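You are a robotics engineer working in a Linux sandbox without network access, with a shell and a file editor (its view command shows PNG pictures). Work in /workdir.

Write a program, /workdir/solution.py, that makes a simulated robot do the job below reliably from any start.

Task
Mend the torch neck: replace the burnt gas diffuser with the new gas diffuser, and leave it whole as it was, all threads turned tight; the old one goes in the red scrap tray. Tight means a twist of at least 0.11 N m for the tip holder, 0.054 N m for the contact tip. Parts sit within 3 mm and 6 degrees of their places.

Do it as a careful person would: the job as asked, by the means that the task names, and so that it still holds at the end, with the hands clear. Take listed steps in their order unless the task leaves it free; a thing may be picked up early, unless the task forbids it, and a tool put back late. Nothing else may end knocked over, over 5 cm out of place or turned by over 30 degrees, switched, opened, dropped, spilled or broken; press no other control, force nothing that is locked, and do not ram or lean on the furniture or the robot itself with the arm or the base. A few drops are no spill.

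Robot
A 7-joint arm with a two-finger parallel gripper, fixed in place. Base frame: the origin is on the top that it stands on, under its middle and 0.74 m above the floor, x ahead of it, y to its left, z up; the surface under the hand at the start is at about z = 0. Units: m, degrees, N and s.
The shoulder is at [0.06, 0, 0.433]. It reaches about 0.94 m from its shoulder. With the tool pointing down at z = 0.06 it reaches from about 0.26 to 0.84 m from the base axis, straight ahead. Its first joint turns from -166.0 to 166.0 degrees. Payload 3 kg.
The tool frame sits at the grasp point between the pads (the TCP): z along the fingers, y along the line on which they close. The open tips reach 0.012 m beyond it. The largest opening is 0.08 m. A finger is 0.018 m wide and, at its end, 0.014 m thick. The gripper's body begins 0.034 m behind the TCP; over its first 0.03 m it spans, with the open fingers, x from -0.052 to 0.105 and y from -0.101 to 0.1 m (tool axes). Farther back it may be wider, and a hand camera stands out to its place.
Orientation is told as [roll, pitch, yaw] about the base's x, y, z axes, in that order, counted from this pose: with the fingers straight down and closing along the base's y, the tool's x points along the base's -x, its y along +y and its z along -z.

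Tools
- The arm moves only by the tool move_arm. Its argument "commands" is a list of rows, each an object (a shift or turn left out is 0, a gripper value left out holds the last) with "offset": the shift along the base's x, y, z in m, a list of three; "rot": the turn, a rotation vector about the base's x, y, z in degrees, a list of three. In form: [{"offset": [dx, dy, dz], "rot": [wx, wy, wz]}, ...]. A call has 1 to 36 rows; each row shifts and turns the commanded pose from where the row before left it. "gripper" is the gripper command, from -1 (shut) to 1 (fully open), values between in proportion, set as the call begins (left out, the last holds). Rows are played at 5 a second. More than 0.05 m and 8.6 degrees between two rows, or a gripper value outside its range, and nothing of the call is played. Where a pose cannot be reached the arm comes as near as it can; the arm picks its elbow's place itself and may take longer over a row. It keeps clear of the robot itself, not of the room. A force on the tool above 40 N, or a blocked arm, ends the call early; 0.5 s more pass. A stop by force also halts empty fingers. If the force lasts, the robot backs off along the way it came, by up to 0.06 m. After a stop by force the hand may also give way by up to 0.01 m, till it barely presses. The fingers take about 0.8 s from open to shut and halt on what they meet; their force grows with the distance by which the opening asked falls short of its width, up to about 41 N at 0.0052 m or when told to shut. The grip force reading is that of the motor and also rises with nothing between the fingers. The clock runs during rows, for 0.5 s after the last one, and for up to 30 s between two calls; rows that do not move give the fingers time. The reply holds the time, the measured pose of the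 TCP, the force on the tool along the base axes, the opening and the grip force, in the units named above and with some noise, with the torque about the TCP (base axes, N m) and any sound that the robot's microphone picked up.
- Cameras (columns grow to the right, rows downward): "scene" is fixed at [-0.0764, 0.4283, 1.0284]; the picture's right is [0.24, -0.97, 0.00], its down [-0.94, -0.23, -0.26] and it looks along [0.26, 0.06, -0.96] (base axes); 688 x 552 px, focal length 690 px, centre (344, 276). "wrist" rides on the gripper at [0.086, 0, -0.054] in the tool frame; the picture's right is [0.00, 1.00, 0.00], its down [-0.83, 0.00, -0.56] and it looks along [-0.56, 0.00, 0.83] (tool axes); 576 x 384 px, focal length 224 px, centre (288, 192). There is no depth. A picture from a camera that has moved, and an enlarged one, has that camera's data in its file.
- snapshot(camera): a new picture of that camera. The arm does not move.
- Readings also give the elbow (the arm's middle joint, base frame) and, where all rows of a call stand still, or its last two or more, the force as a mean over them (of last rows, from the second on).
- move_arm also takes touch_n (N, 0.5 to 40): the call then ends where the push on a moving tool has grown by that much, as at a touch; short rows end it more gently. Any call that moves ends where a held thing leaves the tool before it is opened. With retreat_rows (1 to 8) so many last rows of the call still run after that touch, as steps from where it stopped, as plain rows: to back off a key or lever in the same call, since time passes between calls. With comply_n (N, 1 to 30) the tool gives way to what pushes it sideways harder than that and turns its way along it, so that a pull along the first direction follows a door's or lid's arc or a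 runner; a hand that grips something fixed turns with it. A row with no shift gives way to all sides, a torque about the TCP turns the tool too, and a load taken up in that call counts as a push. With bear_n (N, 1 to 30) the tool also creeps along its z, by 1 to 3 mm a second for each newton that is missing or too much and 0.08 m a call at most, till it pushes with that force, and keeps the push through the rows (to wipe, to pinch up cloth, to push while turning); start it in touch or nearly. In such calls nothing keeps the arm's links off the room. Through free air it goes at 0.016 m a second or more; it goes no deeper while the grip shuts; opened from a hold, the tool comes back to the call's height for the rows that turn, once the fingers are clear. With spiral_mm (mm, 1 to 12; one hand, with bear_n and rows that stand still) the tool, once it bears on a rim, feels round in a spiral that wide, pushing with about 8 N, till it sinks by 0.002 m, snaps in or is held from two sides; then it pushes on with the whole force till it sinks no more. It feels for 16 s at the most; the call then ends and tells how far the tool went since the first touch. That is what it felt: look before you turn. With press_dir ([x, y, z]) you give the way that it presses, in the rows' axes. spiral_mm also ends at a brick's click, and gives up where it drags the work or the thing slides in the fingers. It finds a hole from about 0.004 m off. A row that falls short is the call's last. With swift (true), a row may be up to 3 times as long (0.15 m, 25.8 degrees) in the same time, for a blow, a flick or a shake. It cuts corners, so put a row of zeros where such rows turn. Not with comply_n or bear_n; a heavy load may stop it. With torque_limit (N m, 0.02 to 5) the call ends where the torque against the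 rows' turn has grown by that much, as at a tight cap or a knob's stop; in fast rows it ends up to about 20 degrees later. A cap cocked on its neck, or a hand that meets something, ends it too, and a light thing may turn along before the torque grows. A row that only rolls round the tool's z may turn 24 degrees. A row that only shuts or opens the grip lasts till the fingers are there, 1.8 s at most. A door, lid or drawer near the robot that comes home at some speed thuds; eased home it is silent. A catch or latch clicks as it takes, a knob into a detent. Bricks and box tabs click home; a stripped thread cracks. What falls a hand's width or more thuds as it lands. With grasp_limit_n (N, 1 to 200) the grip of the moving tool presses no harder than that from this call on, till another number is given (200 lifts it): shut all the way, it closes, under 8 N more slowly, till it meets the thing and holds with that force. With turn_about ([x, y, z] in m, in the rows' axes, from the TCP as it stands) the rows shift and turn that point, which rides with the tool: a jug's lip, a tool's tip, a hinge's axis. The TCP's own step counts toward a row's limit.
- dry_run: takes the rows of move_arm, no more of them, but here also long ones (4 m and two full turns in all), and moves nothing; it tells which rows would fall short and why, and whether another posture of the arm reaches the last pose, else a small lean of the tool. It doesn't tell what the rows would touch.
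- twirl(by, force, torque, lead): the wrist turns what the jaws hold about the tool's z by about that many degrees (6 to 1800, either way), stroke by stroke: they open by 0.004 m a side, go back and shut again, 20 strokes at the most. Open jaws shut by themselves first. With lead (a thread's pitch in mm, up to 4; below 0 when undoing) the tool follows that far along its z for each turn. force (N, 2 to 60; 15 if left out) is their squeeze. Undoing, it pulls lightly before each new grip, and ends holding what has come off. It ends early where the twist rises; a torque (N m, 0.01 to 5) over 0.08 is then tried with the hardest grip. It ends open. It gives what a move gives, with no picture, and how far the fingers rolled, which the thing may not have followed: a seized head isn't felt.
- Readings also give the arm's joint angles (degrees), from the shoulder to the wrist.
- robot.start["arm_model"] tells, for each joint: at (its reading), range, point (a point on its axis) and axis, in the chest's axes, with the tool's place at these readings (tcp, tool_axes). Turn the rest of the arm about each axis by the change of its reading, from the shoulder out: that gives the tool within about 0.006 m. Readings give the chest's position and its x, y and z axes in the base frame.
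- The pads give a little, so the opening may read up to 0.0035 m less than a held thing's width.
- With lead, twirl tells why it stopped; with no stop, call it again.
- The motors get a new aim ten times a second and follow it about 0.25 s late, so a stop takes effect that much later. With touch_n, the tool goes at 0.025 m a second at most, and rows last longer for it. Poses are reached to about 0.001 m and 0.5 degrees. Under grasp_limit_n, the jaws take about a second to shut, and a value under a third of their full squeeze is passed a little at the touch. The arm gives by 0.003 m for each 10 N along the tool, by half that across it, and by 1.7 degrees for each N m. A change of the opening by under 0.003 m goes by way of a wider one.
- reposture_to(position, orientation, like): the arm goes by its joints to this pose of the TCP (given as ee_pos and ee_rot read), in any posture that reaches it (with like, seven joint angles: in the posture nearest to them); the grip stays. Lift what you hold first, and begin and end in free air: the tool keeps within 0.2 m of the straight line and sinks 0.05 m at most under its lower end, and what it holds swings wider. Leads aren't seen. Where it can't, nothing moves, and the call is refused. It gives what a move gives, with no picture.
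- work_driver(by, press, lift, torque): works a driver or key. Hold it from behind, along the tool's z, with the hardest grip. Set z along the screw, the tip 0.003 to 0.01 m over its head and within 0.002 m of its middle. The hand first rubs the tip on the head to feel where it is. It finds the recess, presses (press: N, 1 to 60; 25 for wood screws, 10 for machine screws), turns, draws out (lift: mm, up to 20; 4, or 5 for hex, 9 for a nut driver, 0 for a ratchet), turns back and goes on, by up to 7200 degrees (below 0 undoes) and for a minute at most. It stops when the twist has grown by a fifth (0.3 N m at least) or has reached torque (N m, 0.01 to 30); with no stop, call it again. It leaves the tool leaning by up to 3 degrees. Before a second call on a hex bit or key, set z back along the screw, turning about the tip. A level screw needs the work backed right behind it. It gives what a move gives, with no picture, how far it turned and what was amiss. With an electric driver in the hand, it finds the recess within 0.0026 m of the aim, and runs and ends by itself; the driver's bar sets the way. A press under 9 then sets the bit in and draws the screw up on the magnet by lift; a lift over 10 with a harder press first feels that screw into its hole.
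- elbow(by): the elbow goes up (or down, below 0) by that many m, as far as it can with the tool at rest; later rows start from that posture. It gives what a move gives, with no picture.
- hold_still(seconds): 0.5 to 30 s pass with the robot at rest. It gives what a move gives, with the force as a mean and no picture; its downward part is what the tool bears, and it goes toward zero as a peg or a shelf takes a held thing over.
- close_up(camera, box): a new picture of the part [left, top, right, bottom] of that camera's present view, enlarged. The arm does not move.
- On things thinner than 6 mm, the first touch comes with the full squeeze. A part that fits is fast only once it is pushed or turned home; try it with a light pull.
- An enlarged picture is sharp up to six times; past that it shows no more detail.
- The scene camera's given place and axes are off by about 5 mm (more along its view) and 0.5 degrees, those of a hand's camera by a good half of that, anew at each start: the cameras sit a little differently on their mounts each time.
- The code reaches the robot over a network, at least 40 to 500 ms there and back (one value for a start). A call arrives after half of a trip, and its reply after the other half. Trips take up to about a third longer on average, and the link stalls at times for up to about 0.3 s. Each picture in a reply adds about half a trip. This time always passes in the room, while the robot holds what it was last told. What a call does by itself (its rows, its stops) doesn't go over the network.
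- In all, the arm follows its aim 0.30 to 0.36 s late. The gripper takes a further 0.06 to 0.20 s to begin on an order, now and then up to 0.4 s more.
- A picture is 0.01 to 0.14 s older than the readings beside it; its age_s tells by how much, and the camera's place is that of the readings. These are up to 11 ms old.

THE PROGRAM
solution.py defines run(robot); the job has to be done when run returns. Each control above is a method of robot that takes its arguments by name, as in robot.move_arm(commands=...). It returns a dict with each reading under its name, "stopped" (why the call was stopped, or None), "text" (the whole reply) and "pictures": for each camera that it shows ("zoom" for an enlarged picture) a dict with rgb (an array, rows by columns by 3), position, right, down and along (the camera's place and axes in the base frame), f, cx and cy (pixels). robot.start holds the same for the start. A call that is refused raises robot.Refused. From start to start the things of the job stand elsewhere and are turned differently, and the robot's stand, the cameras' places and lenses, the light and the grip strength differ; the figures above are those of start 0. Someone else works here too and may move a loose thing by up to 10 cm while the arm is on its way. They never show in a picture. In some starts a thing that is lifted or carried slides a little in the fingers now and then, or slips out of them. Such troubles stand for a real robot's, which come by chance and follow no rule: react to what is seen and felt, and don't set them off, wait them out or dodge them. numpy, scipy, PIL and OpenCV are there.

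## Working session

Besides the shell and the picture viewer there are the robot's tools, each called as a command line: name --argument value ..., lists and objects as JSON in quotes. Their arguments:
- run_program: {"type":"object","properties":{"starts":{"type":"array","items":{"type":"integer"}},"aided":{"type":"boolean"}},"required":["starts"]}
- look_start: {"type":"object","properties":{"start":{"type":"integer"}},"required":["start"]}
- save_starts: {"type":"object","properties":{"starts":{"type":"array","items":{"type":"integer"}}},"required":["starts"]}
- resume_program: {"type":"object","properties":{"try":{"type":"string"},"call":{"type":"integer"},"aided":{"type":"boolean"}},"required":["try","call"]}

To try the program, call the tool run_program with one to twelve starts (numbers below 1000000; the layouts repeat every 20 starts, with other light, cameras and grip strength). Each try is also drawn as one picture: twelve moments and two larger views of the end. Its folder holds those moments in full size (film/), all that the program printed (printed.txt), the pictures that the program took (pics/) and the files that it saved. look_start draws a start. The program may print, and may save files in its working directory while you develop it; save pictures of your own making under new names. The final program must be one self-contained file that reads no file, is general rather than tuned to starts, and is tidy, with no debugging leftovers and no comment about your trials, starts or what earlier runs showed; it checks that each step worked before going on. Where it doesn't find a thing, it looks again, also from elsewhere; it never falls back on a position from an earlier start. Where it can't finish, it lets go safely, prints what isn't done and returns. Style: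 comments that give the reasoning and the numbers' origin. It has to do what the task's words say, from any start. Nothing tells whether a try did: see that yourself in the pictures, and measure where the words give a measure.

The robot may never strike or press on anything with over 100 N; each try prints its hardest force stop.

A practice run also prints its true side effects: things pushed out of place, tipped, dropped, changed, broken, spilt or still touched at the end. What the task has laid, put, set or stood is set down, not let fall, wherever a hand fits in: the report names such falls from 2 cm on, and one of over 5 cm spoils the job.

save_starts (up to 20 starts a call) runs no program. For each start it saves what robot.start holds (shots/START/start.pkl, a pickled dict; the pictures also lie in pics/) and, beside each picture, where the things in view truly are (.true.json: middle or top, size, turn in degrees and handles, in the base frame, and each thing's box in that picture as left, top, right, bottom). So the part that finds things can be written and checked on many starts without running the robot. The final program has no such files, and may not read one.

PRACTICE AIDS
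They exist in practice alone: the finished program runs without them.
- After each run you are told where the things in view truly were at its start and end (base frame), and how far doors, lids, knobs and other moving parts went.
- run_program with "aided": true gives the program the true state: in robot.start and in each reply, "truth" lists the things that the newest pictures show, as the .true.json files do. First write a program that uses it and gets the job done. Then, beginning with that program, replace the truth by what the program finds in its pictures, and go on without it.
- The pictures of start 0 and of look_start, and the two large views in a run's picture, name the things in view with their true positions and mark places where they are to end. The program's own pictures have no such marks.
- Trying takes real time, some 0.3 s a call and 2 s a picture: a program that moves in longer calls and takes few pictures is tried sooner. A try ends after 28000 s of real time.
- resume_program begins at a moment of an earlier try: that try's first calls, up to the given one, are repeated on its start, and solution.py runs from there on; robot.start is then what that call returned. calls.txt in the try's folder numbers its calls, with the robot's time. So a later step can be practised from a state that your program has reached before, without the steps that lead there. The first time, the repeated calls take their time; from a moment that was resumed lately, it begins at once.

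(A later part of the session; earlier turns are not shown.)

```bash
cd /workdir; cat runs/023_start0/trace.txt; echo ------; cat runs/023_start8/trace.txt; cat runs/023_start8/printed.txt | tail -20
```

```text
[0 t=0.0] find_torch
[10 t=13.2] calibrate
     camera [ 1.4015 -1.2329  2.5275] {'teal': [0.1906, 0.5495, 90.8382], 'red': [0.0759, 0.7132, 254.1439], 'tan': [0.1927, 0.3174, 269.3901], 'white': [0.4086, 0.5768, 289.8079]} [('gas nozzle', [0.19, 0.55, 0.133], -90.0), ('red scrap tray', [0.075, 0.715, 0.004], -106.0), ('leaflet', [0.498, 0.609, 0.133], -70.0)]
[22 t=36.5] search:new diffuser
     seen new diffuser True [0.2113 0.431  0.014 ]  err [ 0.3 -1.   0. ] scores [0.72, 0.42] 
[26 t=41.0] take_from_torch:nozzle
     inhand nozzle [-0.2 -0.6  0.1] tilt 0 w 0.0264 54.1
    ! 32 move_arm {} 54.1 [0.1902, 0.5495, 0.1652] [0.1, 0.0, -150.2] F [-0.5, 0.5, -1.1] Tz -0.03 w 0.0264  pop []
[33 t=57.1] park:nozzle
    ! 36 move_arm {'touch_n': 3} 64.2 [0.0292, 0.5492, 0.0696] [0.2, -0.1, -150.2] F [-0.6, -0.4, -1.8] Tz -0.01 w 0.0264 stopped in row 16: the force on the tool changed by as much as was ask  []
     seen nozzle True [0.0304 0.5493 0.    ]  err [ 1.4  0.3 -0.5] scores [0.78, 0.27] 
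[40 t=67.7] take_from_torch:tip holder
[45 t=81.6] unscrew:tip holder
[77 t=148.6] park:tip holder
    ! 80 move_arm {'touch_n': 3} 155.4 [0.331, 0.5072, 0.0288] [0.1, -0.3, -119.2] F [1.2, 0.7, 0.4] Tz 0.03 w 0.0149 stopped in row 15: the force on the tool changed by as much as was ask  []
   MOVED tip holder [0.19, 0.55, 0.138] [0.331, 0.508, 0.013] 0 158.9
     seen tip holder True [0.3313 0.5067 0.    ]  err [ 0.3 -1.3  0. ] scores [0.6, 0.35] 
[84 t=158.9] take_from_torch:spatter ring
[91 t=171.5] park:spatter ring
    ! 94 move_arm {'touch_n': 3} 178.8 [0.0506, 0.3901, 0.0136] [-0.2, -0.1, -119.2] F [-0.6, 0.9, 1.0] Tz 0.01 w 0.0183 stopped in row 16: the force on the tool changed by as much as was ask  []
     seen spatter ring True [0.0515 0.3902 0.    ]  err [ 1.5  0.2 -0.5] scores [0.66, 0.51] 
[98 t=182.1] take_from_torch:burnt diffuser
[105 t=195.1] scrap:burnt diffuser
     inhand burnt diffuser [ 0.5 -0.5  0.1] tilt 0 w 0.0184 205.9
    ! 110 move_arm {'touch_n': 3} 209.6 [0.0766, 0.7142, 0.018] [-0.1, 0.0, -159.3] F [0.2, -0.4, 1.1] Tz -0.03 w 0.0184 stopped in row 15: the force on the tool changed by as much as was ask  []
     seen burnt diffuser True [0.0779 0.714  0.004 ]  err [0.9 0.  0. ] scores [0.74, 0.51] 
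[114 t=212.8] take_from_bench:new diffuser
   MOVED new gas diffuser [0.211, 0.432, 0.022] [0.181, 0.428, 0.022] 0 222.4
     seen new diffuser False [0.2113 0.431  0.014 ]  err [30.3  3.   0. ] scores [0.24, 0.28] ([0.181, 0.428, 0.022], 0)
     seen new diffuser False [0.2113 0.431  0.014 ]  err [30.3  3.   0. ] scores [0.26, 0.42] ([0.181, 0.428, 0.022], 0)
   TROUBLE in take_from_bench the new diffuser is not where it was
[122 t=227.1] search:new diffuser
     seen new diffuser True [0.1815 0.4267 0.014 ]  err [ 0.5 -1.3  0. ] scores [0.73, 0.42] 
[126 t=230.1] take_from_bench:new diffuser
     seen new diffuser True [0.1814 0.4275 0.014 ]  err [ 0.4 -0.5  0. ] scores [0.58, 0.46] 
     inhand new diffuser [-0.5  0.   0.1] tilt 0 w 0.0181 248.6
[135 t=248.6] thread_on:new diffuser
    ! 138 move_arm {'touch_n': 6} 258.8 [0.1903, 0.5497, 0.113] [0.1, 0.2, -135.0] F [-0.9, 0.9, 1.4] Tz 0.01 w 0.0181 stopped in row 34: the force on the tool changed by as much as was ask  []
[140 t=262.5] look_at_torch:new diffuser
     seen new diffuser True [0.1906 0.5495 0.0994]  err [ 0.6 -0.5 -0.6] scores [0.43] 
[144 t=263.9] take_from_bench:spatter ring
     seen spatter ring True [0.0518 0.3896 0.    ]  err [ 1.8 -0.4 -0.5] scores [0.71, 0.53] 
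     inhand spatter ring [-0.8  0.1 -0.3] tilt 0 w 0.0179 281.3
[153 t=281.3] thread_on:spatter ring
    ! 156 move_arm {'touch_n': 6} 289.8 [0.1907, 0.55, 0.1299] [-0.1, -0.3, -135.0] F [-0.2, 0.0, 1.6] Tz -0.03 w 0.0179 stopped in row 26: the force on the tool changed by as much as was ask  []
[158 t=293.1] look_at_torch:spatter ring
     seen spatter ring True [0.1906 0.5495 0.116 ]  err [ 0.6  0.5 -0.5] scores [0.49] 
[162 t=294.5] take_from_bench:tip holder
     seen tip holder True [0.3312 0.5068 0.    ]  err [ 0.2 -1.2  0. ] scores [0.61, 0.4] 
     inhand tip holder [-0.3  0.  -0. ] tilt 0 w 0.0166 313.1
[171 t=313.1] screw_on:tip holder
[171 t=313.1] thread_on:tip holder
    ! 174 move_arm {'touch_n': 6} 319.7 [0.1899, 0.5497, 0.1567] [0.2, 0.3, -123.5] F [-0.1, 0.5, -0.1] Tz -0.02 w 0.0166 stopped in row 17: the force on the tool changed by as much as was ask  []
    ! 175 move_arm {'torque_limit': 0.06} 320.8 [0.19, 0.5497, 0.1567] [0.0, 0.1, -123.9] F [-0.8, 1.0, 0.0] Tz -0.01 w 0.0166 stopped in row 3: the torque grew by the amount asked; the commanded p  []
     inhand tip holder [-0.6  0.2  0.3] tilt 0 w 0.0163 331.4
     inhand tip holder [-0.6 -0.   0.2] tilt 0 w 0.0166 343.6
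[185 t=347.7] look_at_torch:tip holder
     seen tip holder True [0.1906 0.5495 0.1294]  err [ 0.6 -0.5 -0.6] scores [0.67] 
[189 t=349.0] take_from_torch:tip holder
[194 t=358.5] unscrew:tip holder
     inhand tip holder [ 0.8 -0.5 -0.2] tilt 0 w 0.0167 361.5
[198 t=366.1] screw_on:tip holder
[198 t=366.1] thread_on:tip holder
    ! 201 move_arm {'touch_n': 6} 371.7 [0.1901, 0.5498, 0.1566] [0.1, 0.3, -123.2] F [0.0, -0.5, 0.1] Tz -0.01 w 0.0167 stopped in row 18: the force on the tool changed by as much as was ask  []
    ! 202 move_arm {'torque_limit': 0.06} 372.8 [0.1901, 0.5498, 0.1566] [0.0, 0.0, -123.7] F [-0.9, 0.0, 0.1] Tz 0.02 w 0.0167 stopped in row 3: the torque grew by the amount asked; the commanded p  []
     inhand tip holder [-0.7  0.3 -0.4] tilt 0 w 0.0173 384.1
     inhand tip holder [-0.5  0.1 -0.6] tilt 0 w 0.0172 394.9
[212 t=398.0] look_at_torch:tip holder
     seen tip holder True [0.1906 0.5495 0.1298]  err [ 0.6 -0.5 -0.2] scores [0.65] 
[216 t=399.4] take_from_torch:tip holder
[221 t=408.9] unscrew:tip holder
     inhand tip holder [0.9 0.4 0.6] tilt 0 w 0.015 411.9
[225 t=416.5] screw_on:tip holder
[225 t=416.5] thread_on:tip holder
    ! 228 move_arm {'touch_n': 6} 422.1 [0.1896, 0.5491, 0.1581] [-0.1, -0.2, -123.1] F [-1.1, -0.4, -1.1] Tz 0.01 w 0.015 stopped in row 18: the force on the tool changed by as much as was ask  []
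    ! 229 move_arm {'torque_limit': 0.06} 423.2 [0.1895, 0.5491, 0.1581] [0.0, -0.1, -123.9] F [-1.6, -0.3, 0.8] Tz 0.03 w 0.015 stopped in row 3: the torque grew by the amount asked; the commanded p  []
     inhand tip holder [-0.6  0.1  0.1] tilt 0 w 0.0159 433.8
     inhand tip holder [-0.7 -0.2 -0. ] tilt 0 w 0.016 444.6
[239 t=447.8] look_at_torch:tip holder
     seen tip holder True [0.1906 0.5495 0.1296]  err [ 0.6 -0.5 -0.4] scores [0.65] 
[243 t=449.1] take_from_torch:tip holder
[248 t=458.5] unscrew:tip holder
     inhand tip holder [ 0.6  0.5 -0.7] tilt 0 w 0.0165 461.6
[252 t=466.1] screw_on:tip holder
[252 t=466.1] thread_on:tip holder
    ! 255 move_arm {'touch_n': 6} 471.7 [0.19, 0.5496, 0.1569] [-0.1, -0.1, -123.3] F [-0.2, 0.0, -0.1] Tz -0.04 w 0.0165 stopped in row 18: the force on the tool changed by as much as was ask  []
    ! 256 move_arm {'torque_limit': 0.06} 472.8 [0.19, 0.5497, 0.1569] [0.0, 0.1, -128.6] F [0.1, -0.8, 0.5] Tz 0.18 w 0.0165 stopped in row 3: the torque grew by the amount asked; the commanded p  []
     inhand tip holder [-0.4  0.2  0.2] tilt 0 w 0.0165 483.4
     inhand tip holder [-0.8  0.1  0. ] tilt 0 w 0.0164 493.6
[266 t=497.5] look_at_torch:tip holder
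     seen tip holder True [0.1906 0.5495 0.129 ]  err [ 0.6 -0.5 -1. ] scores [0.66] 
[270 t=498.9] take_from_torch:tip holder
[275 t=508.1] unscrew:tip holder
     inhand tip holder [ 0.6 -0.3 -0.6] tilt 0 w 0.0171 511.2
[279 t=515.7] screw_on:tip holder
[279 t=515.7] thread_on:tip holder
    ! 282 move_arm {'touch_n': 6} 521.4 [0.1902, 0.5501, 0.1567] [-0.1, 0.0, -121.4] F [0.1, 0.5, 1.0] Tz 0.02 w 0.017 stopped in row 18: the force on the tool changed by as much as was ask  []
    ! 283 move_arm {'torque_limit': 0.06} 523.0 [0.1903, 0.5499, 0.1565] [-0.1, -0.3, 178.7] F [-0.4, 2.3, 1.0] Tz 0.1 w 0.017 stopped in row 5: the torque grew by the amount asked; the commanded p  []
     inhand tip holder [-0.7  0.2 -0.7] tilt 0 w 0.0171 533.5
     inhand tip holder [-0.6 -0.1 -1. ] tilt 0 w 0.0169 544.3
[293 t=547.5] look_at_torch:tip holder
     seen tip holder True [0.1906 0.5495 0.1296]  err [ 0.6 -0.5 -0.4] scores [0.58] 
[297 t=548.9] take_from_torch:tip holder
[302 t=558.4] unscrew:tip holder
     inhand tip holder [0.7 0.4 0.6] tilt 0 w 0.0167 561.4
[306 t=566.0] screw_on:tip holder
[306 t=566.0] thread_on:tip holder
    ! 309 move_arm {'touch_n': 6} 571.6 [0.1897, 0.5495, 0.1573] [0.0, 0.0, -122.3] F [0.4, -0.7, 1.5] Tz -0.02 w 0.0167 stopped in row 18: the force on the tool changed by as much as was ask  []
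     inhand tip holder [0.4 0.1 1.1] tilt 0 w 0.0166 583.9
     inhand tip holder [ 0.2 -0.1  0.3] tilt 0 w 0.0164 592.3
     inhand tip holder [-0.  -0.1  0.4] tilt 0 w 0.017 601.7
     inhand tip holder [ 0.5 -0.   0.9] tilt 0 w 0.0165 610.8
     inhand tip holder [0.3 0.2 1. ] tilt 0 w 0.0161 623.3
     inhand tip holder [ 0.1 -0.1  0.9] tilt 0 w 0.0165 630.0
    ! 334 move_arm {'torque_limit': 0.06} 630.0 [0.1899, 0.5497, 0.152] [-0.1, -0.1, -130.0] F [0.1, 0.2, 1.0] Tz -0.02 w 0.0165 stopped in row 4: the torque grew by the amount asked; the commanded p  []
     inhand tip holder [-0.7 -0.1  0.9] tilt 0 w 0.0164 638.3
    ! 338 move_arm {'torque_limit': 0.13} 638.3 [0.1901, 0.5495, 0.1518] [0.2, -0.3, 101.9] F [-1.0, 0.4, 0.1] Tz -0.12 w 0.0164 stopped in row 6: the torque grew by the amount asked; the commanded p  []
     inhand tip holder [-0.7  0.2  1. ] tilt 0 w 0.0163 644.2
    ! 342 move_arm {'torque_limit': 0.18} 644.2 [0.1903, 0.5496, 0.1518] [0.1, 0.2, 97.4] F [-1.1, 0.1, 0.5] Tz -0.13 w 0.0163 stopped in row 4: the torque grew by the amount asked; the commanded p  []
[344 t=647.8] look_at_torch:tip holder
     seen tip holder True [0.1906 0.5495 0.1242]  err [ 0.6 -0.5 -0.8] scores [0.7] 
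[348 t=649.2] tighten_tip
    ! 354 move_arm {'torque_limit': 0.11} 659.3 [0.1906, 0.5494, 0.1662] [0.0, 0.1, 157.7] F [0.6, -0.8, 0.9] Tz -0.1 w 0.0112 stopped in row 3: the torque grew by the amount asked; the commanded p  []
[356 t=663.0] take_from_bench:nozzle
     seen nozzle True [0.0304 0.549  0.    ]  err [ 1.4 -0.  -0.5] scores [0.76, 0.26] 
     inhand nozzle [-1.8 -0.2 -0.1] tilt 0 w 0.0264 680.7
[365 t=680.7] thread_on:nozzle
    ! 369 move_arm {'touch_n': 6} 697.4 [0.1914, 0.5495, 0.1592] [0.0, 0.1, 157.9] F [0.0, 1.0, -3.7] Tz 0.01 w 0.0264 stopped in row 24: the force on the tool changed by as much as was ask  []
    ! 370 move_arm {'touch_n': 16} 701.0 [0.191, 0.5498, 0.1544] [0.0, 0.1, 157.9] F [1.3, -0.1, -0.3] Tz 0.0 w 0.0264 stopped in row 15: the force on the tool changed by as much as was ask snap []
[372 t=704.2] look_at_torch:nozzle
     seen nozzle True [0.1906 0.5495 0.0842]  err [ 0.6 -0.5 -0.3] scores [0.76] 
------
[0 t=0.0] find_torch
  REFUSED reposture_to it found no way there; nothing moved
    ! 2 dry_run {} None None None F None Tz 0 w None   ["would fall short: row 4, 5, 6, 7, 8, 9, 10, 11 (row 4: the arm would meet the robot's body; short by 0.029 m and 2.0 degrees; another posture of the arm reaches the last pose)"]
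    ! 3 dry_run {} None None None F None Tz 0 w None   ["would fall short: row 4, 5, 6, 7, 8, 9, 10, 11 (row 4: the arm would meet the robot's body; short by 0.019 m and 2.0 degrees; another posture of the arm reaches the last pose)"]
    ! 4 dry_run {} None None None F None Tz 0 w None   ["would fall short: row 4, 5, 6, 7, 8, 9, 10, 11 (row 4: the arm would meet the robot's body; short by 0.028 m and 2.0 degrees; another posture of the arm reaches the last pose)"]
    ! 5 dry_run {} None None None F None Tz 0 w None   ["would fall short: row 4, 5, 6, 7, 8, 9, 10, 11 (row 4: the arm would meet the robot's body; short by 0.03 m and 3.0 degrees; another posture of the arm reaches the last pose)"]
    ! 6 dry_run {} None None None F None Tz 0 w None   ["would fall short: row 4, 7, 8, 9, 10, 11 (row 4: the arm would meet the robot's body; short by 0.03 m and 4.0 degrees; another posture of the arm reaches the last pose)"]
    ! 7 dry_run {} None None None F None Tz 0 w None   ["would fall short: row 4, 7, 8, 9, 10, 11 (row 4: the arm would meet the robot's body; short by 0.03 m and 5.0 degrees; another posture of the arm reaches the last pose)"]
    ! 8 dry_run {} None None None F None Tz 0 w None   ["would fall short: row 4, 7, 8, 9, 10, 11 (row 4: the arm would meet the robot's body; short by 0.029 m and 6.0 degrees; another posture of the arm reaches the last pose)"]
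    ! 9 dry_run {} None None None F None Tz 0 w None   ["would fall short: row 4, 8, 9, 10, 11, 12, 13 (row 4: the arm would meet the robot's body; short by 0.011 m and 2.0 degrees; another posture of the arm reaches the last pose)"]
    ! 10 dry_run {} None None None F None Tz 0 w None   ["would fall short: row 5, 9, 10, 11, 12, 13, 14 (row 5: the arm would meet the robot's body; short by 0.03 m and 8.0 degrees; another posture of the arm reaches the last pose)"]
    ! 11 dry_run {} None None None F None Tz 0 w None   ["would fall short: row 22, 23, 24, 25, 26, 27, 28, 29, 30 (row 22: the arm would meet the robot's body; short by 0.011 m and 8.0 degrees; another posture of the arm reaches the last pose)"]
    ! 12 dry_run {} None None None F None Tz 0 w None   ["would fall short: row 23, 24, 25, 26, 27, 28, 29, 30 (row 23: the arm would meet the robot's body; short by 0.011 m and 8.0 degrees; another posture of the arm reaches the last pose)"]
    ! 13 dry_run {} None None None F None Tz 0 w None   ["would fall short: row 6, 10, 11, 12, 13, 14, 15, 16 (row 6: the arm would meet the robot's body; short by 0.025 m and 8.0 degrees; another posture of the arm reaches the last pose)"]
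    ! 14 dry_run {} None None None F None Tz 0 w None   ["would fall short: row 24, 25, 26, 27, 28, 29, 30 (row 24: the arm would meet the robot's body; short by 0.011 m and 7.0 degrees; another posture of the arm reaches the last pose)"]
    ! 15 dry_run {} None None None F None Tz 0 w None   ["would fall short: row 10, 11, 12, 13, 14, 15, 16, 17, 18 (row 10: the arm would meet the robot's body; short by 0.01 m and 3.0 degrees; another posture of the arm reaches the last pose)"]
    ! 16 dry_run {} None None None F None Tz 0 w None   ["would fall short: row 25, 28, 29 (row 25: the arm would meet the robot's body; short by 0.012 m and 8.0 degrees; another posture of the arm reaches the last pose)"]
    ! 17 dry_run {} None None None F None Tz 0 w None   ["would fall short: row 12, 13, 14, 15, 16, 17, 18, 19, 20 (row 12: the arm would meet the robot's body; short by 0.019 m and 8.0 degrees; another posture of the arm reaches the last pose)"]
    ! 18 dry_run {} None None None F None Tz 0 w None   ["would fall short: row 26 (row 26: the arm would meet the robot's body; short by 0.005 m and 3.0 degrees; another posture of the arm reaches the last pose)"]
    ! 19 dry_run {} None None None F None Tz 0 w None   ["would fall short: row 8, 14, 15, 16, 17, 18, 19, 20, 21, 22 (row 8: the arm would meet the robot's body; short by 0.007 m and 3.0 degrees; another posture of the arm reaches the last pose)"]
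    ! 20 dry_run {} None None None F None Tz 0 w None   ["would fall short: row 9 (row 9: the arm would meet the robot's body; short by 0.012 m and 7.0 degrees; another posture of the arm reaches the last pose)"]
    ! 21 dry_run {} None None None F None Tz 0 w None   ["would fall short: row 15, 18, 19 (row 15: the arm would meet the robot's body; short by 0.015 m and 7.0 degrees; another posture of the arm reaches the last pose)"]
  REFUSED reposture_to it found no way there; nothing moved
  REFUSED reposture_to it found no way there; nothing moved
  REFUSED reposture_to it found no way there; nothing moved
  REFUSED reposture_to it found no way there; nothing moved
    ! 27 dry_run {} None None None F None Tz 0 w None   ["would fall short: row 4, 5, 6, 7, 8, 9, 10, 11 (row 4: the arm would meet the robot's body; short by 0.028 m and 2.0 degrees; another posture of the arm reaches the last pose)"]
    ! 28 dry_run {} None None None F None Tz 0 w None   ["would fall short: row 4, 5, 6, 7, 8, 9, 10, 11 (row 4: the arm would meet the robot's body; short by 0.019 m and 2.0 degrees; another posture of the arm reaches the last pose)"]
    ! 29 dry_run {} None None None F None Tz 0 w None   ["would fall short: row 4, 5, 6, 7, 8, 9, 10, 11 (row 4: the arm would meet the robot's body; short by 0.028 m and 2.0 degrees; another posture of the arm reaches the last pose)"]
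    ! 30 dry_run {} None None None F None Tz 0 w None   ["would fall short: row 4, 5, 6, 7, 8, 9, 10, 11 (row 4: the arm would meet the robot's body; short by 0.03 m and 3.0 degrees; another posture of the arm reaches the last pose)"]
    ! 31 dry_run {} None None None F None Tz 0 w None   ["would fall short: row 4, 7, 8, 9, 10, 11 (row 4: the arm would meet the robot's body; short by 0.03 m and 4.0 degrees; another posture of the arm reaches the last pose)"]
    ! 32 dry_run {} None None None F None Tz 0 w None   ["would fall short: row 4, 7, 8, 9, 10, 11 (row 4: the arm would meet the robot's body; short by 0.04 m and 6.0 degrees; another posture of the arm reaches the last pose)"]
    ! 33 dry_run {} None None None F None Tz 0 w None   ["would fall short: row 4, 7, 8, 9, 10, 11 (row 4: the arm would meet the robot's body; short by 0.029 m and 6.0 degrees; another posture of the arm reaches the last pose)"]
    ! 34 dry_run {} None None None F None Tz 0 w None   ["would fall short: row 4, 8, 9, 10, 11, 12, 13 (row 4: the arm would meet the robot's body; short by 0.011 m and 2.0 degrees; another posture of the arm reaches the last pose)"]
    ! 35 dry_run {} None None None F None Tz 0 w None   ["would fall short: row 5, 9, 10, 11, 12, 13, 14 (row 5: the arm would meet the robot's body; short by 0.028 m and 7.0 degrees; another posture of the arm reaches the last pose)"]
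    ! 36 dry_run {} None None None F None Tz 0 w None   ["would fall short: row 22, 23, 24, 25, 26, 27, 28, 29, 30 (row 22: the arm would meet the robot's body; short by 0.01 m and 7.0 degrees; another posture of the arm reaches the last pose)"]
    ! 37 dry_run {} None None None F None Tz 0 w None   ["would fall short: row 23, 24, 25, 26, 27, 28, 29, 30 (row 23: the arm would meet the robot's body; short by 0.011 m and 7.0 degrees; another posture of the arm reaches the last pose)"]
    ! 38 dry_run {} None None None F None Tz 0 w None   ["would fall short: row 5, 9, 10, 11, 12, 13, 14, 15, 16 (row 5: the arm would meet the robot's body; short by 0.008 m and 2.0 degrees; another posture of the arm reaches the last pose)"]
    ! 39 dry_run {} None None None F None Tz 0 w None   ["would fall short: row 24, 25, 26, 27, 28, 29, 30 (row 24: the arm would meet the robot's body; short by 0.011 m and 7.0 degrees; another posture of the arm reaches the last pose)"]
    ! 40 dry_run {} None None None F None Tz 0 w None   ["would fall short: row 10, 11, 12, 13, 14, 15, 16, 17, 18 (row 10: the arm would meet the robot's body; short by 0.01 m and 3.0 degrees; another posture of the arm reaches the last pose)"]
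    ! 41 dry_run {} None None None F None Tz 0 w None   ["would fall short: row 25, 28, 29 (row 25: the arm would meet the robot's body; short by 0.011 m and 7.0 degrees; another posture of the arm reaches the last pose)"]
    ! 42 dry_run {} None None None F None Tz 0 w None   ["would fall short: row 12, 13, 14, 15, 16, 17, 18, 19, 20 (row 12: the arm would meet the robot's body; short by 0.019 m and 8.0 degrees; another posture of the arm reaches the last pose)"]
    ! 43 dry_run {} None None None F None Tz 0 w None   ["would fall short: row 26 (row 26: the arm would meet the robot's body; short by 0.005 m and 3.0 degrees; another posture of the arm reaches the last pose)"]
    ! 44 dry_run {} None None None F None Tz 0 w None   ["would fall short: row 8, 15, 16, 17, 18, 19, 20, 21, 22 (row 8: the arm would meet the robot's body; short by 0.014 m and 7.0 degrees; another posture of the arm reaches the last pose)"]
    ! 45 dry_run {} None None None F None Tz 0 w None   ["would fall short: row 9 (row 9: the arm would meet the robot's body; short by 0.013 m and 7.0 degrees; another posture of the arm reaches the last pose)"]
    ! 46 dry_run {} None None None F None Tz 0 w None   ["would fall short: row 8, 18, 19 (row 8: the arm would meet the robot's body; short by 0.006 m and 3.0 degrees; another posture of the arm reaches the last pose)"]
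   TROUBLE in find_torch the hand cannot get there
    Mender(robot).mend()
    ~~~~~~~~~~~~~~~~~~^^
  File "solution.py", line 1214, in mend
    self.survey()
    ~~~~~~~~~~~^^
  File "solution.py", line 742, in survey
    self.find_torch()
    ~~~~~~~~~~~~~~~^^
  File "solution.py", line 1272, in f
    try: r=inner(self,*a,**k)
           ~~~~~^^^^^^^^^^^^^
  File "solution.py", line 733, in find_torch
    pose, score = TORCH.find([self.overview(point)], point, 0.6)
                              ~~~~~~~~~~~~~^^^^^^^
  File "solution.py", line 716, in overview
    self.approach(options)
    ~~~~~~~~~~~~~^^^^^^^^^
  File "solution.py", line 683, in approach
    raise Trouble('the hand cannot get there')
<run_path>.Trouble: the hand cannot get there
```

```bash
cd /workdir; cat runs/023_start7/trace.txt; echo ------; cat runs/023_start13/trace.txt
```

```text
[0 t=0.0] find_torch
[10 t=14.9] calibrate
     camera [ 0.8818 -0.8924 -2.6291] {'teal': [0.2404, 0.5004, 90.5262], 'red': [0.1994, 0.7641, 107.3426], 'tan': [0.2434, 0.2672, 89.4806], 'white': [0.3647, 0.5724, 263.7521]} [('gas nozzle', [0.24, 0.5, 0.133], -90.0), ('red scrap tray', [0.198, 0.765, 0.004], -73.0), ('leaflet', [0.459, 0.561, 0.133], -96.0)]
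[22 t=41.4] search:new diffuser
     seen new diffuser True [0.2071 0.338  0.0234] [1.     0.0042 0.    ] err [-95.9  30.1  15.4] scores [0.22, 0.59] 
[26 t=46.9] take_from_torch:nozzle
     inhand nozzle [ 0.2 -0.2  0.3] tilt 1 w 0.026 62.7
    ! 32 move_arm {} 62.7 [0.2407, 0.5011, 0.1657] [0.3, 0.2, -165.0] F [0.4, -3.2, -1.3] Tz 0.01 w 0.026  pop []
[33 t=65.8] park:nozzle
    ! 36 move_arm {'touch_n': 3} 73.6 [0.0815, 0.5012, 0.0698] [0.0, 0.2, -165.2] F [-1.1, 0.4, -1.8] Tz 0.02 w 0.026 stopped in row 16: the force on the tool changed by as much as was ask  []
     seen nozzle True [0.0813 0.501  0.    ]  err [ 0.3  1.  -0.5] scores [0.79, 0.3] 
[40 t=77.0] take_from_torch:tip holder
[45 t=92.3] unscrew:tip holder
    ! 49 move_arm {'gripper': -1.0} 101.8 [0.2416, 0.5002, 0.1532] [0.0, 0.3, 0.3] F [0.8, 0.1, -0.3] Tz 0.02 w 0.0148 stopped in row 1: the force on the tool passed its limit at 40 N (the   []
   TROUBLE in grip stopped in row 1: the force on the tool passed its limit at 40 N (the readings are from after the stop); the commanded pose is now the measured one
   TROUBLE in unscrew stopped in row 1: the force on the tool passed its limit at 40 N (the readings are from after the stop); the commanded pose is now the measured one
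   TROUBLE in take_from_torch stopped in row 1: the force on the tool passed its limit at 40 N (the readings are from after the stop); the commanded pose is now the measured one
[51 t=106.2] take_from_torch:tip holder
[56 t=114.1] unscrew:tip holder
[84 t=177.8] park:tip holder
    ! 87 move_arm {'touch_n': 3} 185.4 [0.1003, 0.6402, 0.0286] [0.1, 0.0, -139.2] F [-0.6, 0.4, -0.8] Tz 0.02 w 0.0149 stopped in row 15: the force on the tool changed by as much as was ask  []
   MOVED tip holder [0.24, 0.5, 0.138] [0.101, 0.64, 0.013] 0 189.2
     seen tip holder True [0.1011 0.6404 0.    ]  err [0.1 0.4 0. ] scores [0.66, 0.35] 
[91 t=189.2] take_from_torch:spatter ring
[98 t=203.7] park:spatter ring
    ! 101 move_arm {'touch_n': 3} 211.8 [0.0199, 0.36, 0.0133] [0.0, 0.0, -139.2] F [0.5, 0.7, 1.3] Tz -0.01 w 0.0176 stopped in row 16: the force on the tool changed by as much as was ask  []
     seen spatter ring True [0.0205 0.3603 0.    ]  err [ 0.5  0.3 -0.5] scores [0.67, 0.55] 
[105 t=214.9] take_from_torch:burnt diffuser
[112 t=230.3] scrap:burnt diffuser
     inhand burnt diffuser [-0.4 -0.1 -0.1] tilt 12 w 0.0178 239.8
    ! 117 move_arm {'touch_n': 3} 243.7 [0.1992, 0.7638, 0.02] [0.0, 12.2, -119.3] F [-1.1, 0.5, 0.4] Tz -0.03 w 0.0178 stopped in row 15: the force on the tool changed by as much as was ask  []
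     seen burnt diffuser True [0.2004 0.7659 0.004 ]  err [0.4 0.9 0. ] scores [0.74, 0.49] 
[121 t=246.8] take_from_bench:new diffuser
     seen new diffuser False [0.2071 0.338  0.0234] [1.     0.0042 0.    ] err [-95.9  30.1  15.4] scores [0.16, 0.35] ([0.311, 0.308, 0.008], 0)
     seen new diffuser True [0.3111 0.3086 0.    ]  err [0.1 0.6 0. ] scores [0.54, 0.29] 
   TROUBLE in take_from_bench the new diffuser is not where it was
[129 t=262.9] take_from_bench:new diffuser
     seen new diffuser True [0.3113 0.3084 0.    ]  err [0.3 0.4 0. ] scores [0.8, 0.45] 
     inhand new diffuser [-0.3  0.3 -0.4] tilt 0 w 0.0176 281.1
[138 t=281.1] thread_on:new diffuser
    ! 141 move_arm {'touch_n': 6} 291.9 [0.239, 0.5002, 0.1135] [-0.3, -0.2, -179.8] F [0.4, -1.0, 0.8] Tz 0.0 w 0.0176 stopped in row 33: the force on the tool changed by as much as was ask  []
[143 t=296.0] look_at_torch:new diffuser
     seen new diffuser True [0.2404 0.5004 0.1006]  err [0.4 0.4 0.6] scores [0.65] 
[147 t=297.8] take_from_bench:spatter ring
     seen spatter ring True [0.0209 0.3604 0.    ]  err [ 0.9  0.4 -0.5] scores [0.79, 0.56] 
     inhand spatter ring [-1.5  0.1 -0.3] tilt 0 w 0.0181 317.5
[156 t=317.5] thread_on:spatter ring
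    ! 159 move_arm {'touch_n': 6} 326.7 [0.2415, 0.5007, 0.1301] [0.1, 0.1, -179.9] F [1.1, -0.3, 1.1] Tz 0.01 w 0.0181 stopped in row 25: the force on the tool changed by as much as was ask  []
[161 t=330.2] look_at_torch:spatter ring
     seen spatter ring True [0.2404 0.5004 0.1154]  err [ 0.4  0.4 -1.1] scores [0.57] 
[165 t=332.0] take_from_bench:tip holder
     seen tip holder True [0.1012 0.6406 0.    ]  err [0.2 0.6 0. ] scores [0.68, 0.39] 
     inhand tip holder [-0.6  0.1 -0.2] tilt 0 w 0.0166 352.5
[174 t=352.5] screw_on:tip holder
[174 t=352.5] thread_on:tip holder
    ! 177 move_arm {'touch_n': 6} 360.1 [0.2402, 0.5, 0.1578] [0.0, -0.1, -154.6] F [0.4, -0.7, 0.0] Tz 0.03 w 0.0169 stopped in row 17: the force on the tool changed by as much as was ask  []
     inhand tip holder [-0.1 -0.   0.7] tilt 0 w 0.0167 374.0
     inhand tip holder [-0.2 -0.1 -0.1] tilt 0 w 0.0166 383.9
     inhand tip holder [-0.  -0.1  0.2] tilt 0 w 0.0162 393.6
     inhand tip holder [-0.4  0.1  0.4] tilt 0 w 0.0164 403.4
     inhand tip holder [-0.6  0.   0.6] tilt 0 w 0.0163 417.1
    ! 198 move_arm {'torque_limit': 0.06} 417.1 [0.2393, 0.5003, 0.1502] [-0.1, 0.2, -24.9] F [-0.1, -0.4, 0.0] Tz -0.03 w 0.0163 stopped in row 31: the torque grew by the amount asked; the commanded   []
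     inhand tip holder [0.4 0.2 0.6] tilt 0 w 0.0164 425.0
    ! 202 move_arm {'torque_limit': 0.13} 425.0 [0.2402, 0.5004, 0.1515] [-0.1, 0.0, 88.5] F [0.3, 0.0, -0.8] Tz -0.1 w 0.0164 stopped in row 5: the torque grew by the amount asked; the commanded p  []
     inhand tip holder [0.3 0.3 0.6] tilt 0 w 0.0164 431.5
    ! 206 move_arm {'torque_limit': 0.18} 431.5 [0.2403, 0.5003, 0.1514] [-0.1, 0.0, 85.8] F [-0.8, -1.0, 0.3] Tz -0.1 w 0.0164 stopped in row 4: the torque grew by the amount asked; the commanded p  []
[208 t=435.4] look_at_torch:tip holder
     seen tip holder True [0.2404 0.5004 0.1252]  err [0.4 0.4 0.2] scores [0.7] 
[212 t=437.2] tighten_tip
    ! 218 move_arm {'torque_limit': 0.11} 448.5 [0.2408, 0.4994, 0.1667] [0.1, 0.1, 154.0] F [-0.8, -1.2, -0.3] Tz -0.04 w 0.0113 stopped in row 3: the torque grew by the amount asked; the commanded p  []
[220 t=452.3] take_from_bench:nozzle
     seen nozzle True [0.0816 0.5007 0.    ]  err [ 0.6  0.7 -0.5] scores [0.81, 0.27] 
     inhand nozzle [-0.3 -0.1 -0.4] tilt 1 w 0.0271 472.4
[229 t=472.4] thread_on:nozzle
    ! 233 move_arm {'touch_n': 6} 489.6 [0.2407, 0.5005, 0.1587] [0.1, 0.2, 154.1] F [0.6, 0.0, -5.0] Tz 0.02 w 0.0271 stopped in row 24: the force on the tool changed by as much as was ask  []
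    ! 234 move_arm {'touch_n': 16} 492.9 [0.2407, 0.5004, 0.154] [0.2, 0.2, 154.1] F [-0.4, -0.2, 1.3] Tz 0.02 w 0.027 stopped in row 13: the force on the tool changed by as much as was ask snap []
[236 t=496.9] look_at_torch:nozzle
     seen nozzle True [0.2404 0.5004 0.0834]  err [ 0.4  0.4 -1.1] scores [0.67] 
------
[0 t=0.0] find_torch
[10 t=13.7] calibrate
     camera [-3.8518 -1.8265  1.7934] {'teal': [0.55, 0.2092, 0.07], 'red': [0.8072, 0.3056, 21.7563], 'tan': [0.3172, 0.2067, -0.3679], 'white': [0.6388, 0.0215, 195.3865]} [('gas nozzle', [0.55, 0.21, 0.133], 180.0), ('red scrap tray', [0.809, 0.308, 0.004], -159.0), ('leaflet', [0.665, -0.069, 0.133], -164.0)]
[22 t=37.5] search:new diffuser
     seen new diffuser True [0.3902 0.2439 0.0234] [-0.0312 -0.9995  0.    ] err [ 68.9 -73.1  15.4] scores [0.23, 0.56] 
[26 t=41.7] take_from_torch:nozzle
     inhand nozzle [-0.  -0.7 -0.5] tilt 0 w 0.0267 53.7
    ! 32 move_arm {} 53.7 [0.5491, 0.2096, 0.1659] [-0.2, 0.2, 150.2] F [1.0, -0.2, -2.3] Tz -0.03 w 0.0267  pop []
[33 t=56.6] park:nozzle
    ! 36 move_arm {'touch_n': 3} 63.7 [0.5487, 0.3698, 0.0699] [-0.2, 0.2, 150.2] F [-0.3, -0.2, -1.9] Tz -0.02 w 0.0267 stopped in row 15: the force on the tool changed by as much as was ask  []
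     seen nozzle True [0.5496 0.3689 0.    ]  err [-0.4 -1.1 -0.5] scores [0.73, 0.22] 
[40 t=67.0] take_from_torch:tip holder
[45 t=80.4] unscrew:tip holder
[79 t=145.4] park:tip holder
    ! 82 move_arm {'touch_n': 3} 152.2 [0.4107, 0.0882, 0.0294] [-0.1, -0.2, -169.9] F [0.7, 0.0, 0.9] Tz 0.03 w 0.0149 stopped in row 15: the force on the tool changed by as much as was ask  []
   MOVED tip holder [0.55, 0.21, 0.138] [0.411, 0.088, 0.013] 0 155.4
     seen tip holder True [0.4102 0.0877 0.    ]  err [-0.8 -0.3  0. ] scores [0.63, 0.31] 
[86 t=155.4] take_from_torch:spatter ring
[93 t=167.7] park:spatter ring
    ! 96 move_arm {'touch_n': 3} 175.1 [0.3902, 0.4098, 0.0127] [0.0, 0.4, -170.0] F [-0.1, 0.0, 0.9] Tz 0.0 w 0.0178 stopped in row 15: the force on the tool changed by as much as was ask  []
     seen spatter ring True [0.3911 0.4093 0.    ]  err [ 0.1 -0.7 -0.5] scores [0.58, 0.47] 
[100 t=178.4] take_from_torch:burnt diffuser
[107 t=191.6] scrap:burnt diffuser
     inhand burnt diffuser [0.3 0.1 0.3] tilt 12 w 0.018 199.7
    ! 112 move_arm {'touch_n': 3} 203.4 [0.7777, 0.295, 0.0187] [0.2, 12.1, -169.7] F [0.8, 0.3, 1.1] Tz 0.01 w 0.018 stopped in row 16: the force on the tool changed by as much as was ask  []
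     seen burnt diffuser True [0.7813 0.2956 0.004 ]  err [ 0.3 -0.4  0. ] scores [0.68, 0.47] 
[116 t=206.5] take_from_bench:new diffuser
     seen new diffuser False [0.3902 0.2439 0.0234] [-0.0312 -0.9995  0.    ] err [ 68.9 -73.1  15.4] scores [0.17, 0.25] ([0.321, 0.309, 0.008], 0)
     seen new diffuser False [0.3902 0.2439 0.0234] [-0.0312 -0.9995  0.    ] err [ 68.9 -73.1  15.4] scores [0.49, 0.38] ([0.321, 0.309, 0.008], 0)
     seen new diffuser False [0.3902 0.2439 0.0234] [-0.0312 -0.9995  0.    ] err [ 68.9 -73.1  15.4] scores [0.39, 0.33] ([0.321, 0.309, 0.008], 0)
   TROUBLE in take_from_bench the new diffuser is not where it was
[125 t=218.0] search:new diffuser
     seen new diffuser True [0.3214 0.309  0.    ]  err [0.4 0.  0. ] scores [0.81, 0.4] 
[129 t=220.6] take_from_bench:new diffuser
     seen new diffuser True [0.321  0.3083 0.    ]  err [-0.  -0.7  0. ] scores [0.73, 0.44] 
     inhand new diffuser [-0.3  0.1 -0.1] tilt 0 w 0.018 238.7
[138 t=238.7] thread_on:new diffuser
   SLID new diffuser [-0.7  0.   2.1] tilt 0 w 0.0179 241.6
    ! 141 move_arm {'touch_n': 6} 248.7 [0.5499, 0.2104, 0.1161] [-0.2, 0.0, 89.7] F [0.5, -0.4, 1.1] Tz 0.01 w 0.0179 stopped in row 32: the force on the tool changed by as much as was ask  []
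    ! 142 move_arm {'bear_n': 8, 'spiral_mm': 4} 255.2 [0.5507, 0.2094, 0.116] [0.3, 0.0, 90.0] F [-0.7, -0.6, 1.7] Tz -0.01 w 0.0179 stopped in row 5: it sank and bears again, or is held from two sides;   []
[144 t=258.5] look_at_torch:new diffuser
     seen new diffuser True [0.55   0.2092 0.0994]  err [ 0.   0.2 -0.6] scores [0.66] 
[148 t=259.7] take_from_bench:spatter ring
     seen spatter ring True [0.3907 0.4086 0.    ]  err [-0.3 -1.4 -0.5] scores [0.77, 0.54] 
     inhand spatter ring [-1.5  0.2  0.1] tilt 0 w 0.0181 276.6
[157 t=276.6] thread_on:spatter ring
    ! 160 move_arm {'touch_n': 6} 285.2 [0.5505, 0.209, 0.1294] [0.0, -0.2, 89.9] F [-0.1, 0.1, 0.7] Tz 0.0 w 0.0174 stopped in row 25: the force on the tool changed by as much as was ask  []
[162 t=288.4] look_at_torch:spatter ring
     seen spatter ring True [0.55   0.2092 0.1164]  err [ 0.  -0.8 -0.1] scores [0.54] 
[166 t=289.7] take_from_bench:tip holder
     seen tip holder True [0.4111 0.0882 0.    ]  err [0.1 0.2 0. ] scores [0.68, 0.37] 
     inhand tip holder [-0.2  0.2  0.2] tilt 0 w 0.0169 307.4
[175 t=307.4] screw_on:tip holder
[175 t=307.4] thread_on:tip holder
    ! 178 move_arm {'touch_n': 6} 314.9 [0.5495, 0.21, 0.1565] [0.3, 0.2, 158.4] F [-1.7, 0.2, 0.5] Tz -0.02 w 0.0165 stopped in row 17: the force on the tool changed by as much as was ask  []
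    ! 179 move_arm {'torque_limit': 0.06} 315.9 [0.5495, 0.2098, 0.1565] [-0.1, 0.0, 157.8] F [0.2, 0.0, 0.1] Tz 0.02 w 0.0164 stopped in row 3: the torque grew by the amount asked; the commanded p  []
     inhand tip holder [-0.4  0.3  0.7] tilt 0 w 0.0166 326.2
     inhand tip holder [-0.4  0.2  0.5] tilt 0 w 0.0165 335.7
[189 t=338.7] look_at_torch:tip holder
     seen tip holder True [0.55   0.2092 0.1296]  err [ 0.  -0.8 -0.4] scores [0.64] 
[193 t=339.9] take_from_torch:tip holder
[198 t=347.6] unscrew:tip holder
     inhand tip holder [ 0.3 -0.7  0.5] tilt 0 w 0.0161 350.5
[202 t=354.9] screw_on:tip holder
[202 t=354.9] thread_on:tip holder
    ! 205 move_arm {'touch_n': 6} 360.2 [0.5499, 0.2098, 0.1584] [0.3, 0.2, -151.7] F [-0.4, 0.4, 0.5] Tz -0.03 w 0.0152 stopped in row 17: the force on the tool changed by as much as was ask  []
    ! 206 move_arm {'torque_limit': 0.06} 361.3 [0.5499, 0.2097, 0.1583] [0.0, 0.1, -152.1] F [0.1, -0.9, -0.5] Tz -0.02 w 0.0151 stopped in row 3: the torque grew by the amount asked; the commanded p  []
     inhand tip holder [-0.6  0.2  1.1] tilt 0 w 0.015 371.5
     inhand tip holder [-0.8  0.2  1. ] tilt 0 w 0.0149 381.2
[216 t=384.3] look_at_torch:tip holder
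     seen tip holder True [0.55   0.2092 0.1296]  err [ 0.  -0.8 -0.4] scores [0.69] 
[220 t=385.5] take_from_torch:tip holder
[225 t=394.6] unscrew:tip holder
     inhand tip holder [-0.1  0.3 -0.6] tilt 0 w 0.0165 397.6
[229 t=401.9] screw_on:tip holder
[229 t=401.9] thread_on:tip holder
    ! 232 move_arm {'touch_n': 6} 407.4 [0.5498, 0.2098, 0.1566] [0.1, 0.1, -152.0] F [-1.2, -0.2, 1.1] Tz 0.01 w 0.0165 stopped in row 18: the force on the tool changed by as much as was ask  []
     inhand tip holder [0.7 0.1 0.2] tilt 0 w 0.0167 419.2
     inhand tip holder [ 0.7  0.1 -0.8] tilt 0 w 0.0163 428.4
     inhand tip holder [ 0.6  0.2 -0.8] tilt 0 w 0.0163 437.2
     inhand tip holder [ 0.5  0.2 -0.8] tilt 0 w 0.0165 446.3
     inhand tip holder [ 0.5  0.  -0.6] tilt 0 w 0.0164 459.1
    ! 253 move_arm {'torque_limit': 0.06} 459.1 [0.5503, 0.2098, 0.1487] [0.1, -0.4, -25.5] F [0.1, 1.6, -0.1] Tz -0.06 w 0.0164 stopped in row 31: the torque grew by the amount asked; the commanded   []
     inhand tip holder [-0.8  0.2 -0.6] tilt 0 w 0.0166 466.4
    ! 257 move_arm {'torque_limit': 0.13} 466.4 [0.5501, 0.2094, 0.1504] [-0.1, 0.2, 87.0] F [0.2, 0.8, 0.2] Tz -0.05 w 0.0166 stopped in row 6: the torque grew by the amount asked; the commanded p  []
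     inhand tip holder [-0.7  0.2 -0.6] tilt 0 w 0.0164 471.6
    ! 261 move_arm {'torque_limit': 0.18} 471.6 [0.5501, 0.2094, 0.1504] [-0.1, 0.2, 84.3] F [-0.4, -0.5, 0.7] Tz -0.09 w 0.0164 stopped in row 4: the torque grew by the amount asked; the commanded p  []
[263 t=475.0] look_at_torch:tip holder
     seen tip holder True [0.55   0.2092 0.1258]  err [ 0.  -0.8  0.8] scores [0.64] 
[267 t=476.3] tighten_tip
    ! 273 move_arm {'torque_limit': 0.11} 484.9 [0.5501, 0.2095, 0.168] [0.0, 0.0, 108.4] F [1.1, 0.5, 0.3] Tz -0.1 w 0.0109 stopped in row 3: the torque grew by the amount asked; the commanded p  []
[275 t=488.4] take_from_bench:nozzle
     seen nozzle True [0.5497 0.3689 0.    ]  err [-0.3 -1.1 -0.5] scores [0.8, 0.29] 
     inhand nozzle [-0.3  0.5 -0.7] tilt 0 w 0.0264 506.2
[284 t=506.2] thread_on:nozzle
    ! 288 move_arm {'touch_n': 6} 522.7 [0.5509, 0.2085, 0.1583] [0.0, 0.0, 108.5] F [-0.2, 0.5, -4.4] Tz -0.04 w 0.0263 stopped in row 24: the force on the tool changed by as much as was ask  []
    ! 289 move_arm {'touch_n': 16} 525.9 [0.5507, 0.2093, 0.1536] [0.1, 0.1, 108.5] F [-0.1, -0.8, -0.1] Tz -0.01 w 0.0262 stopped in row 13: the force on the tool changed by as much as was ask snap []
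[291 t=529.4] look_at_torch:nozzle
     seen nozzle True [0.55   0.2092 0.0842]  err [ 0.  -0.8 -0.3] scores [0.77] 
```

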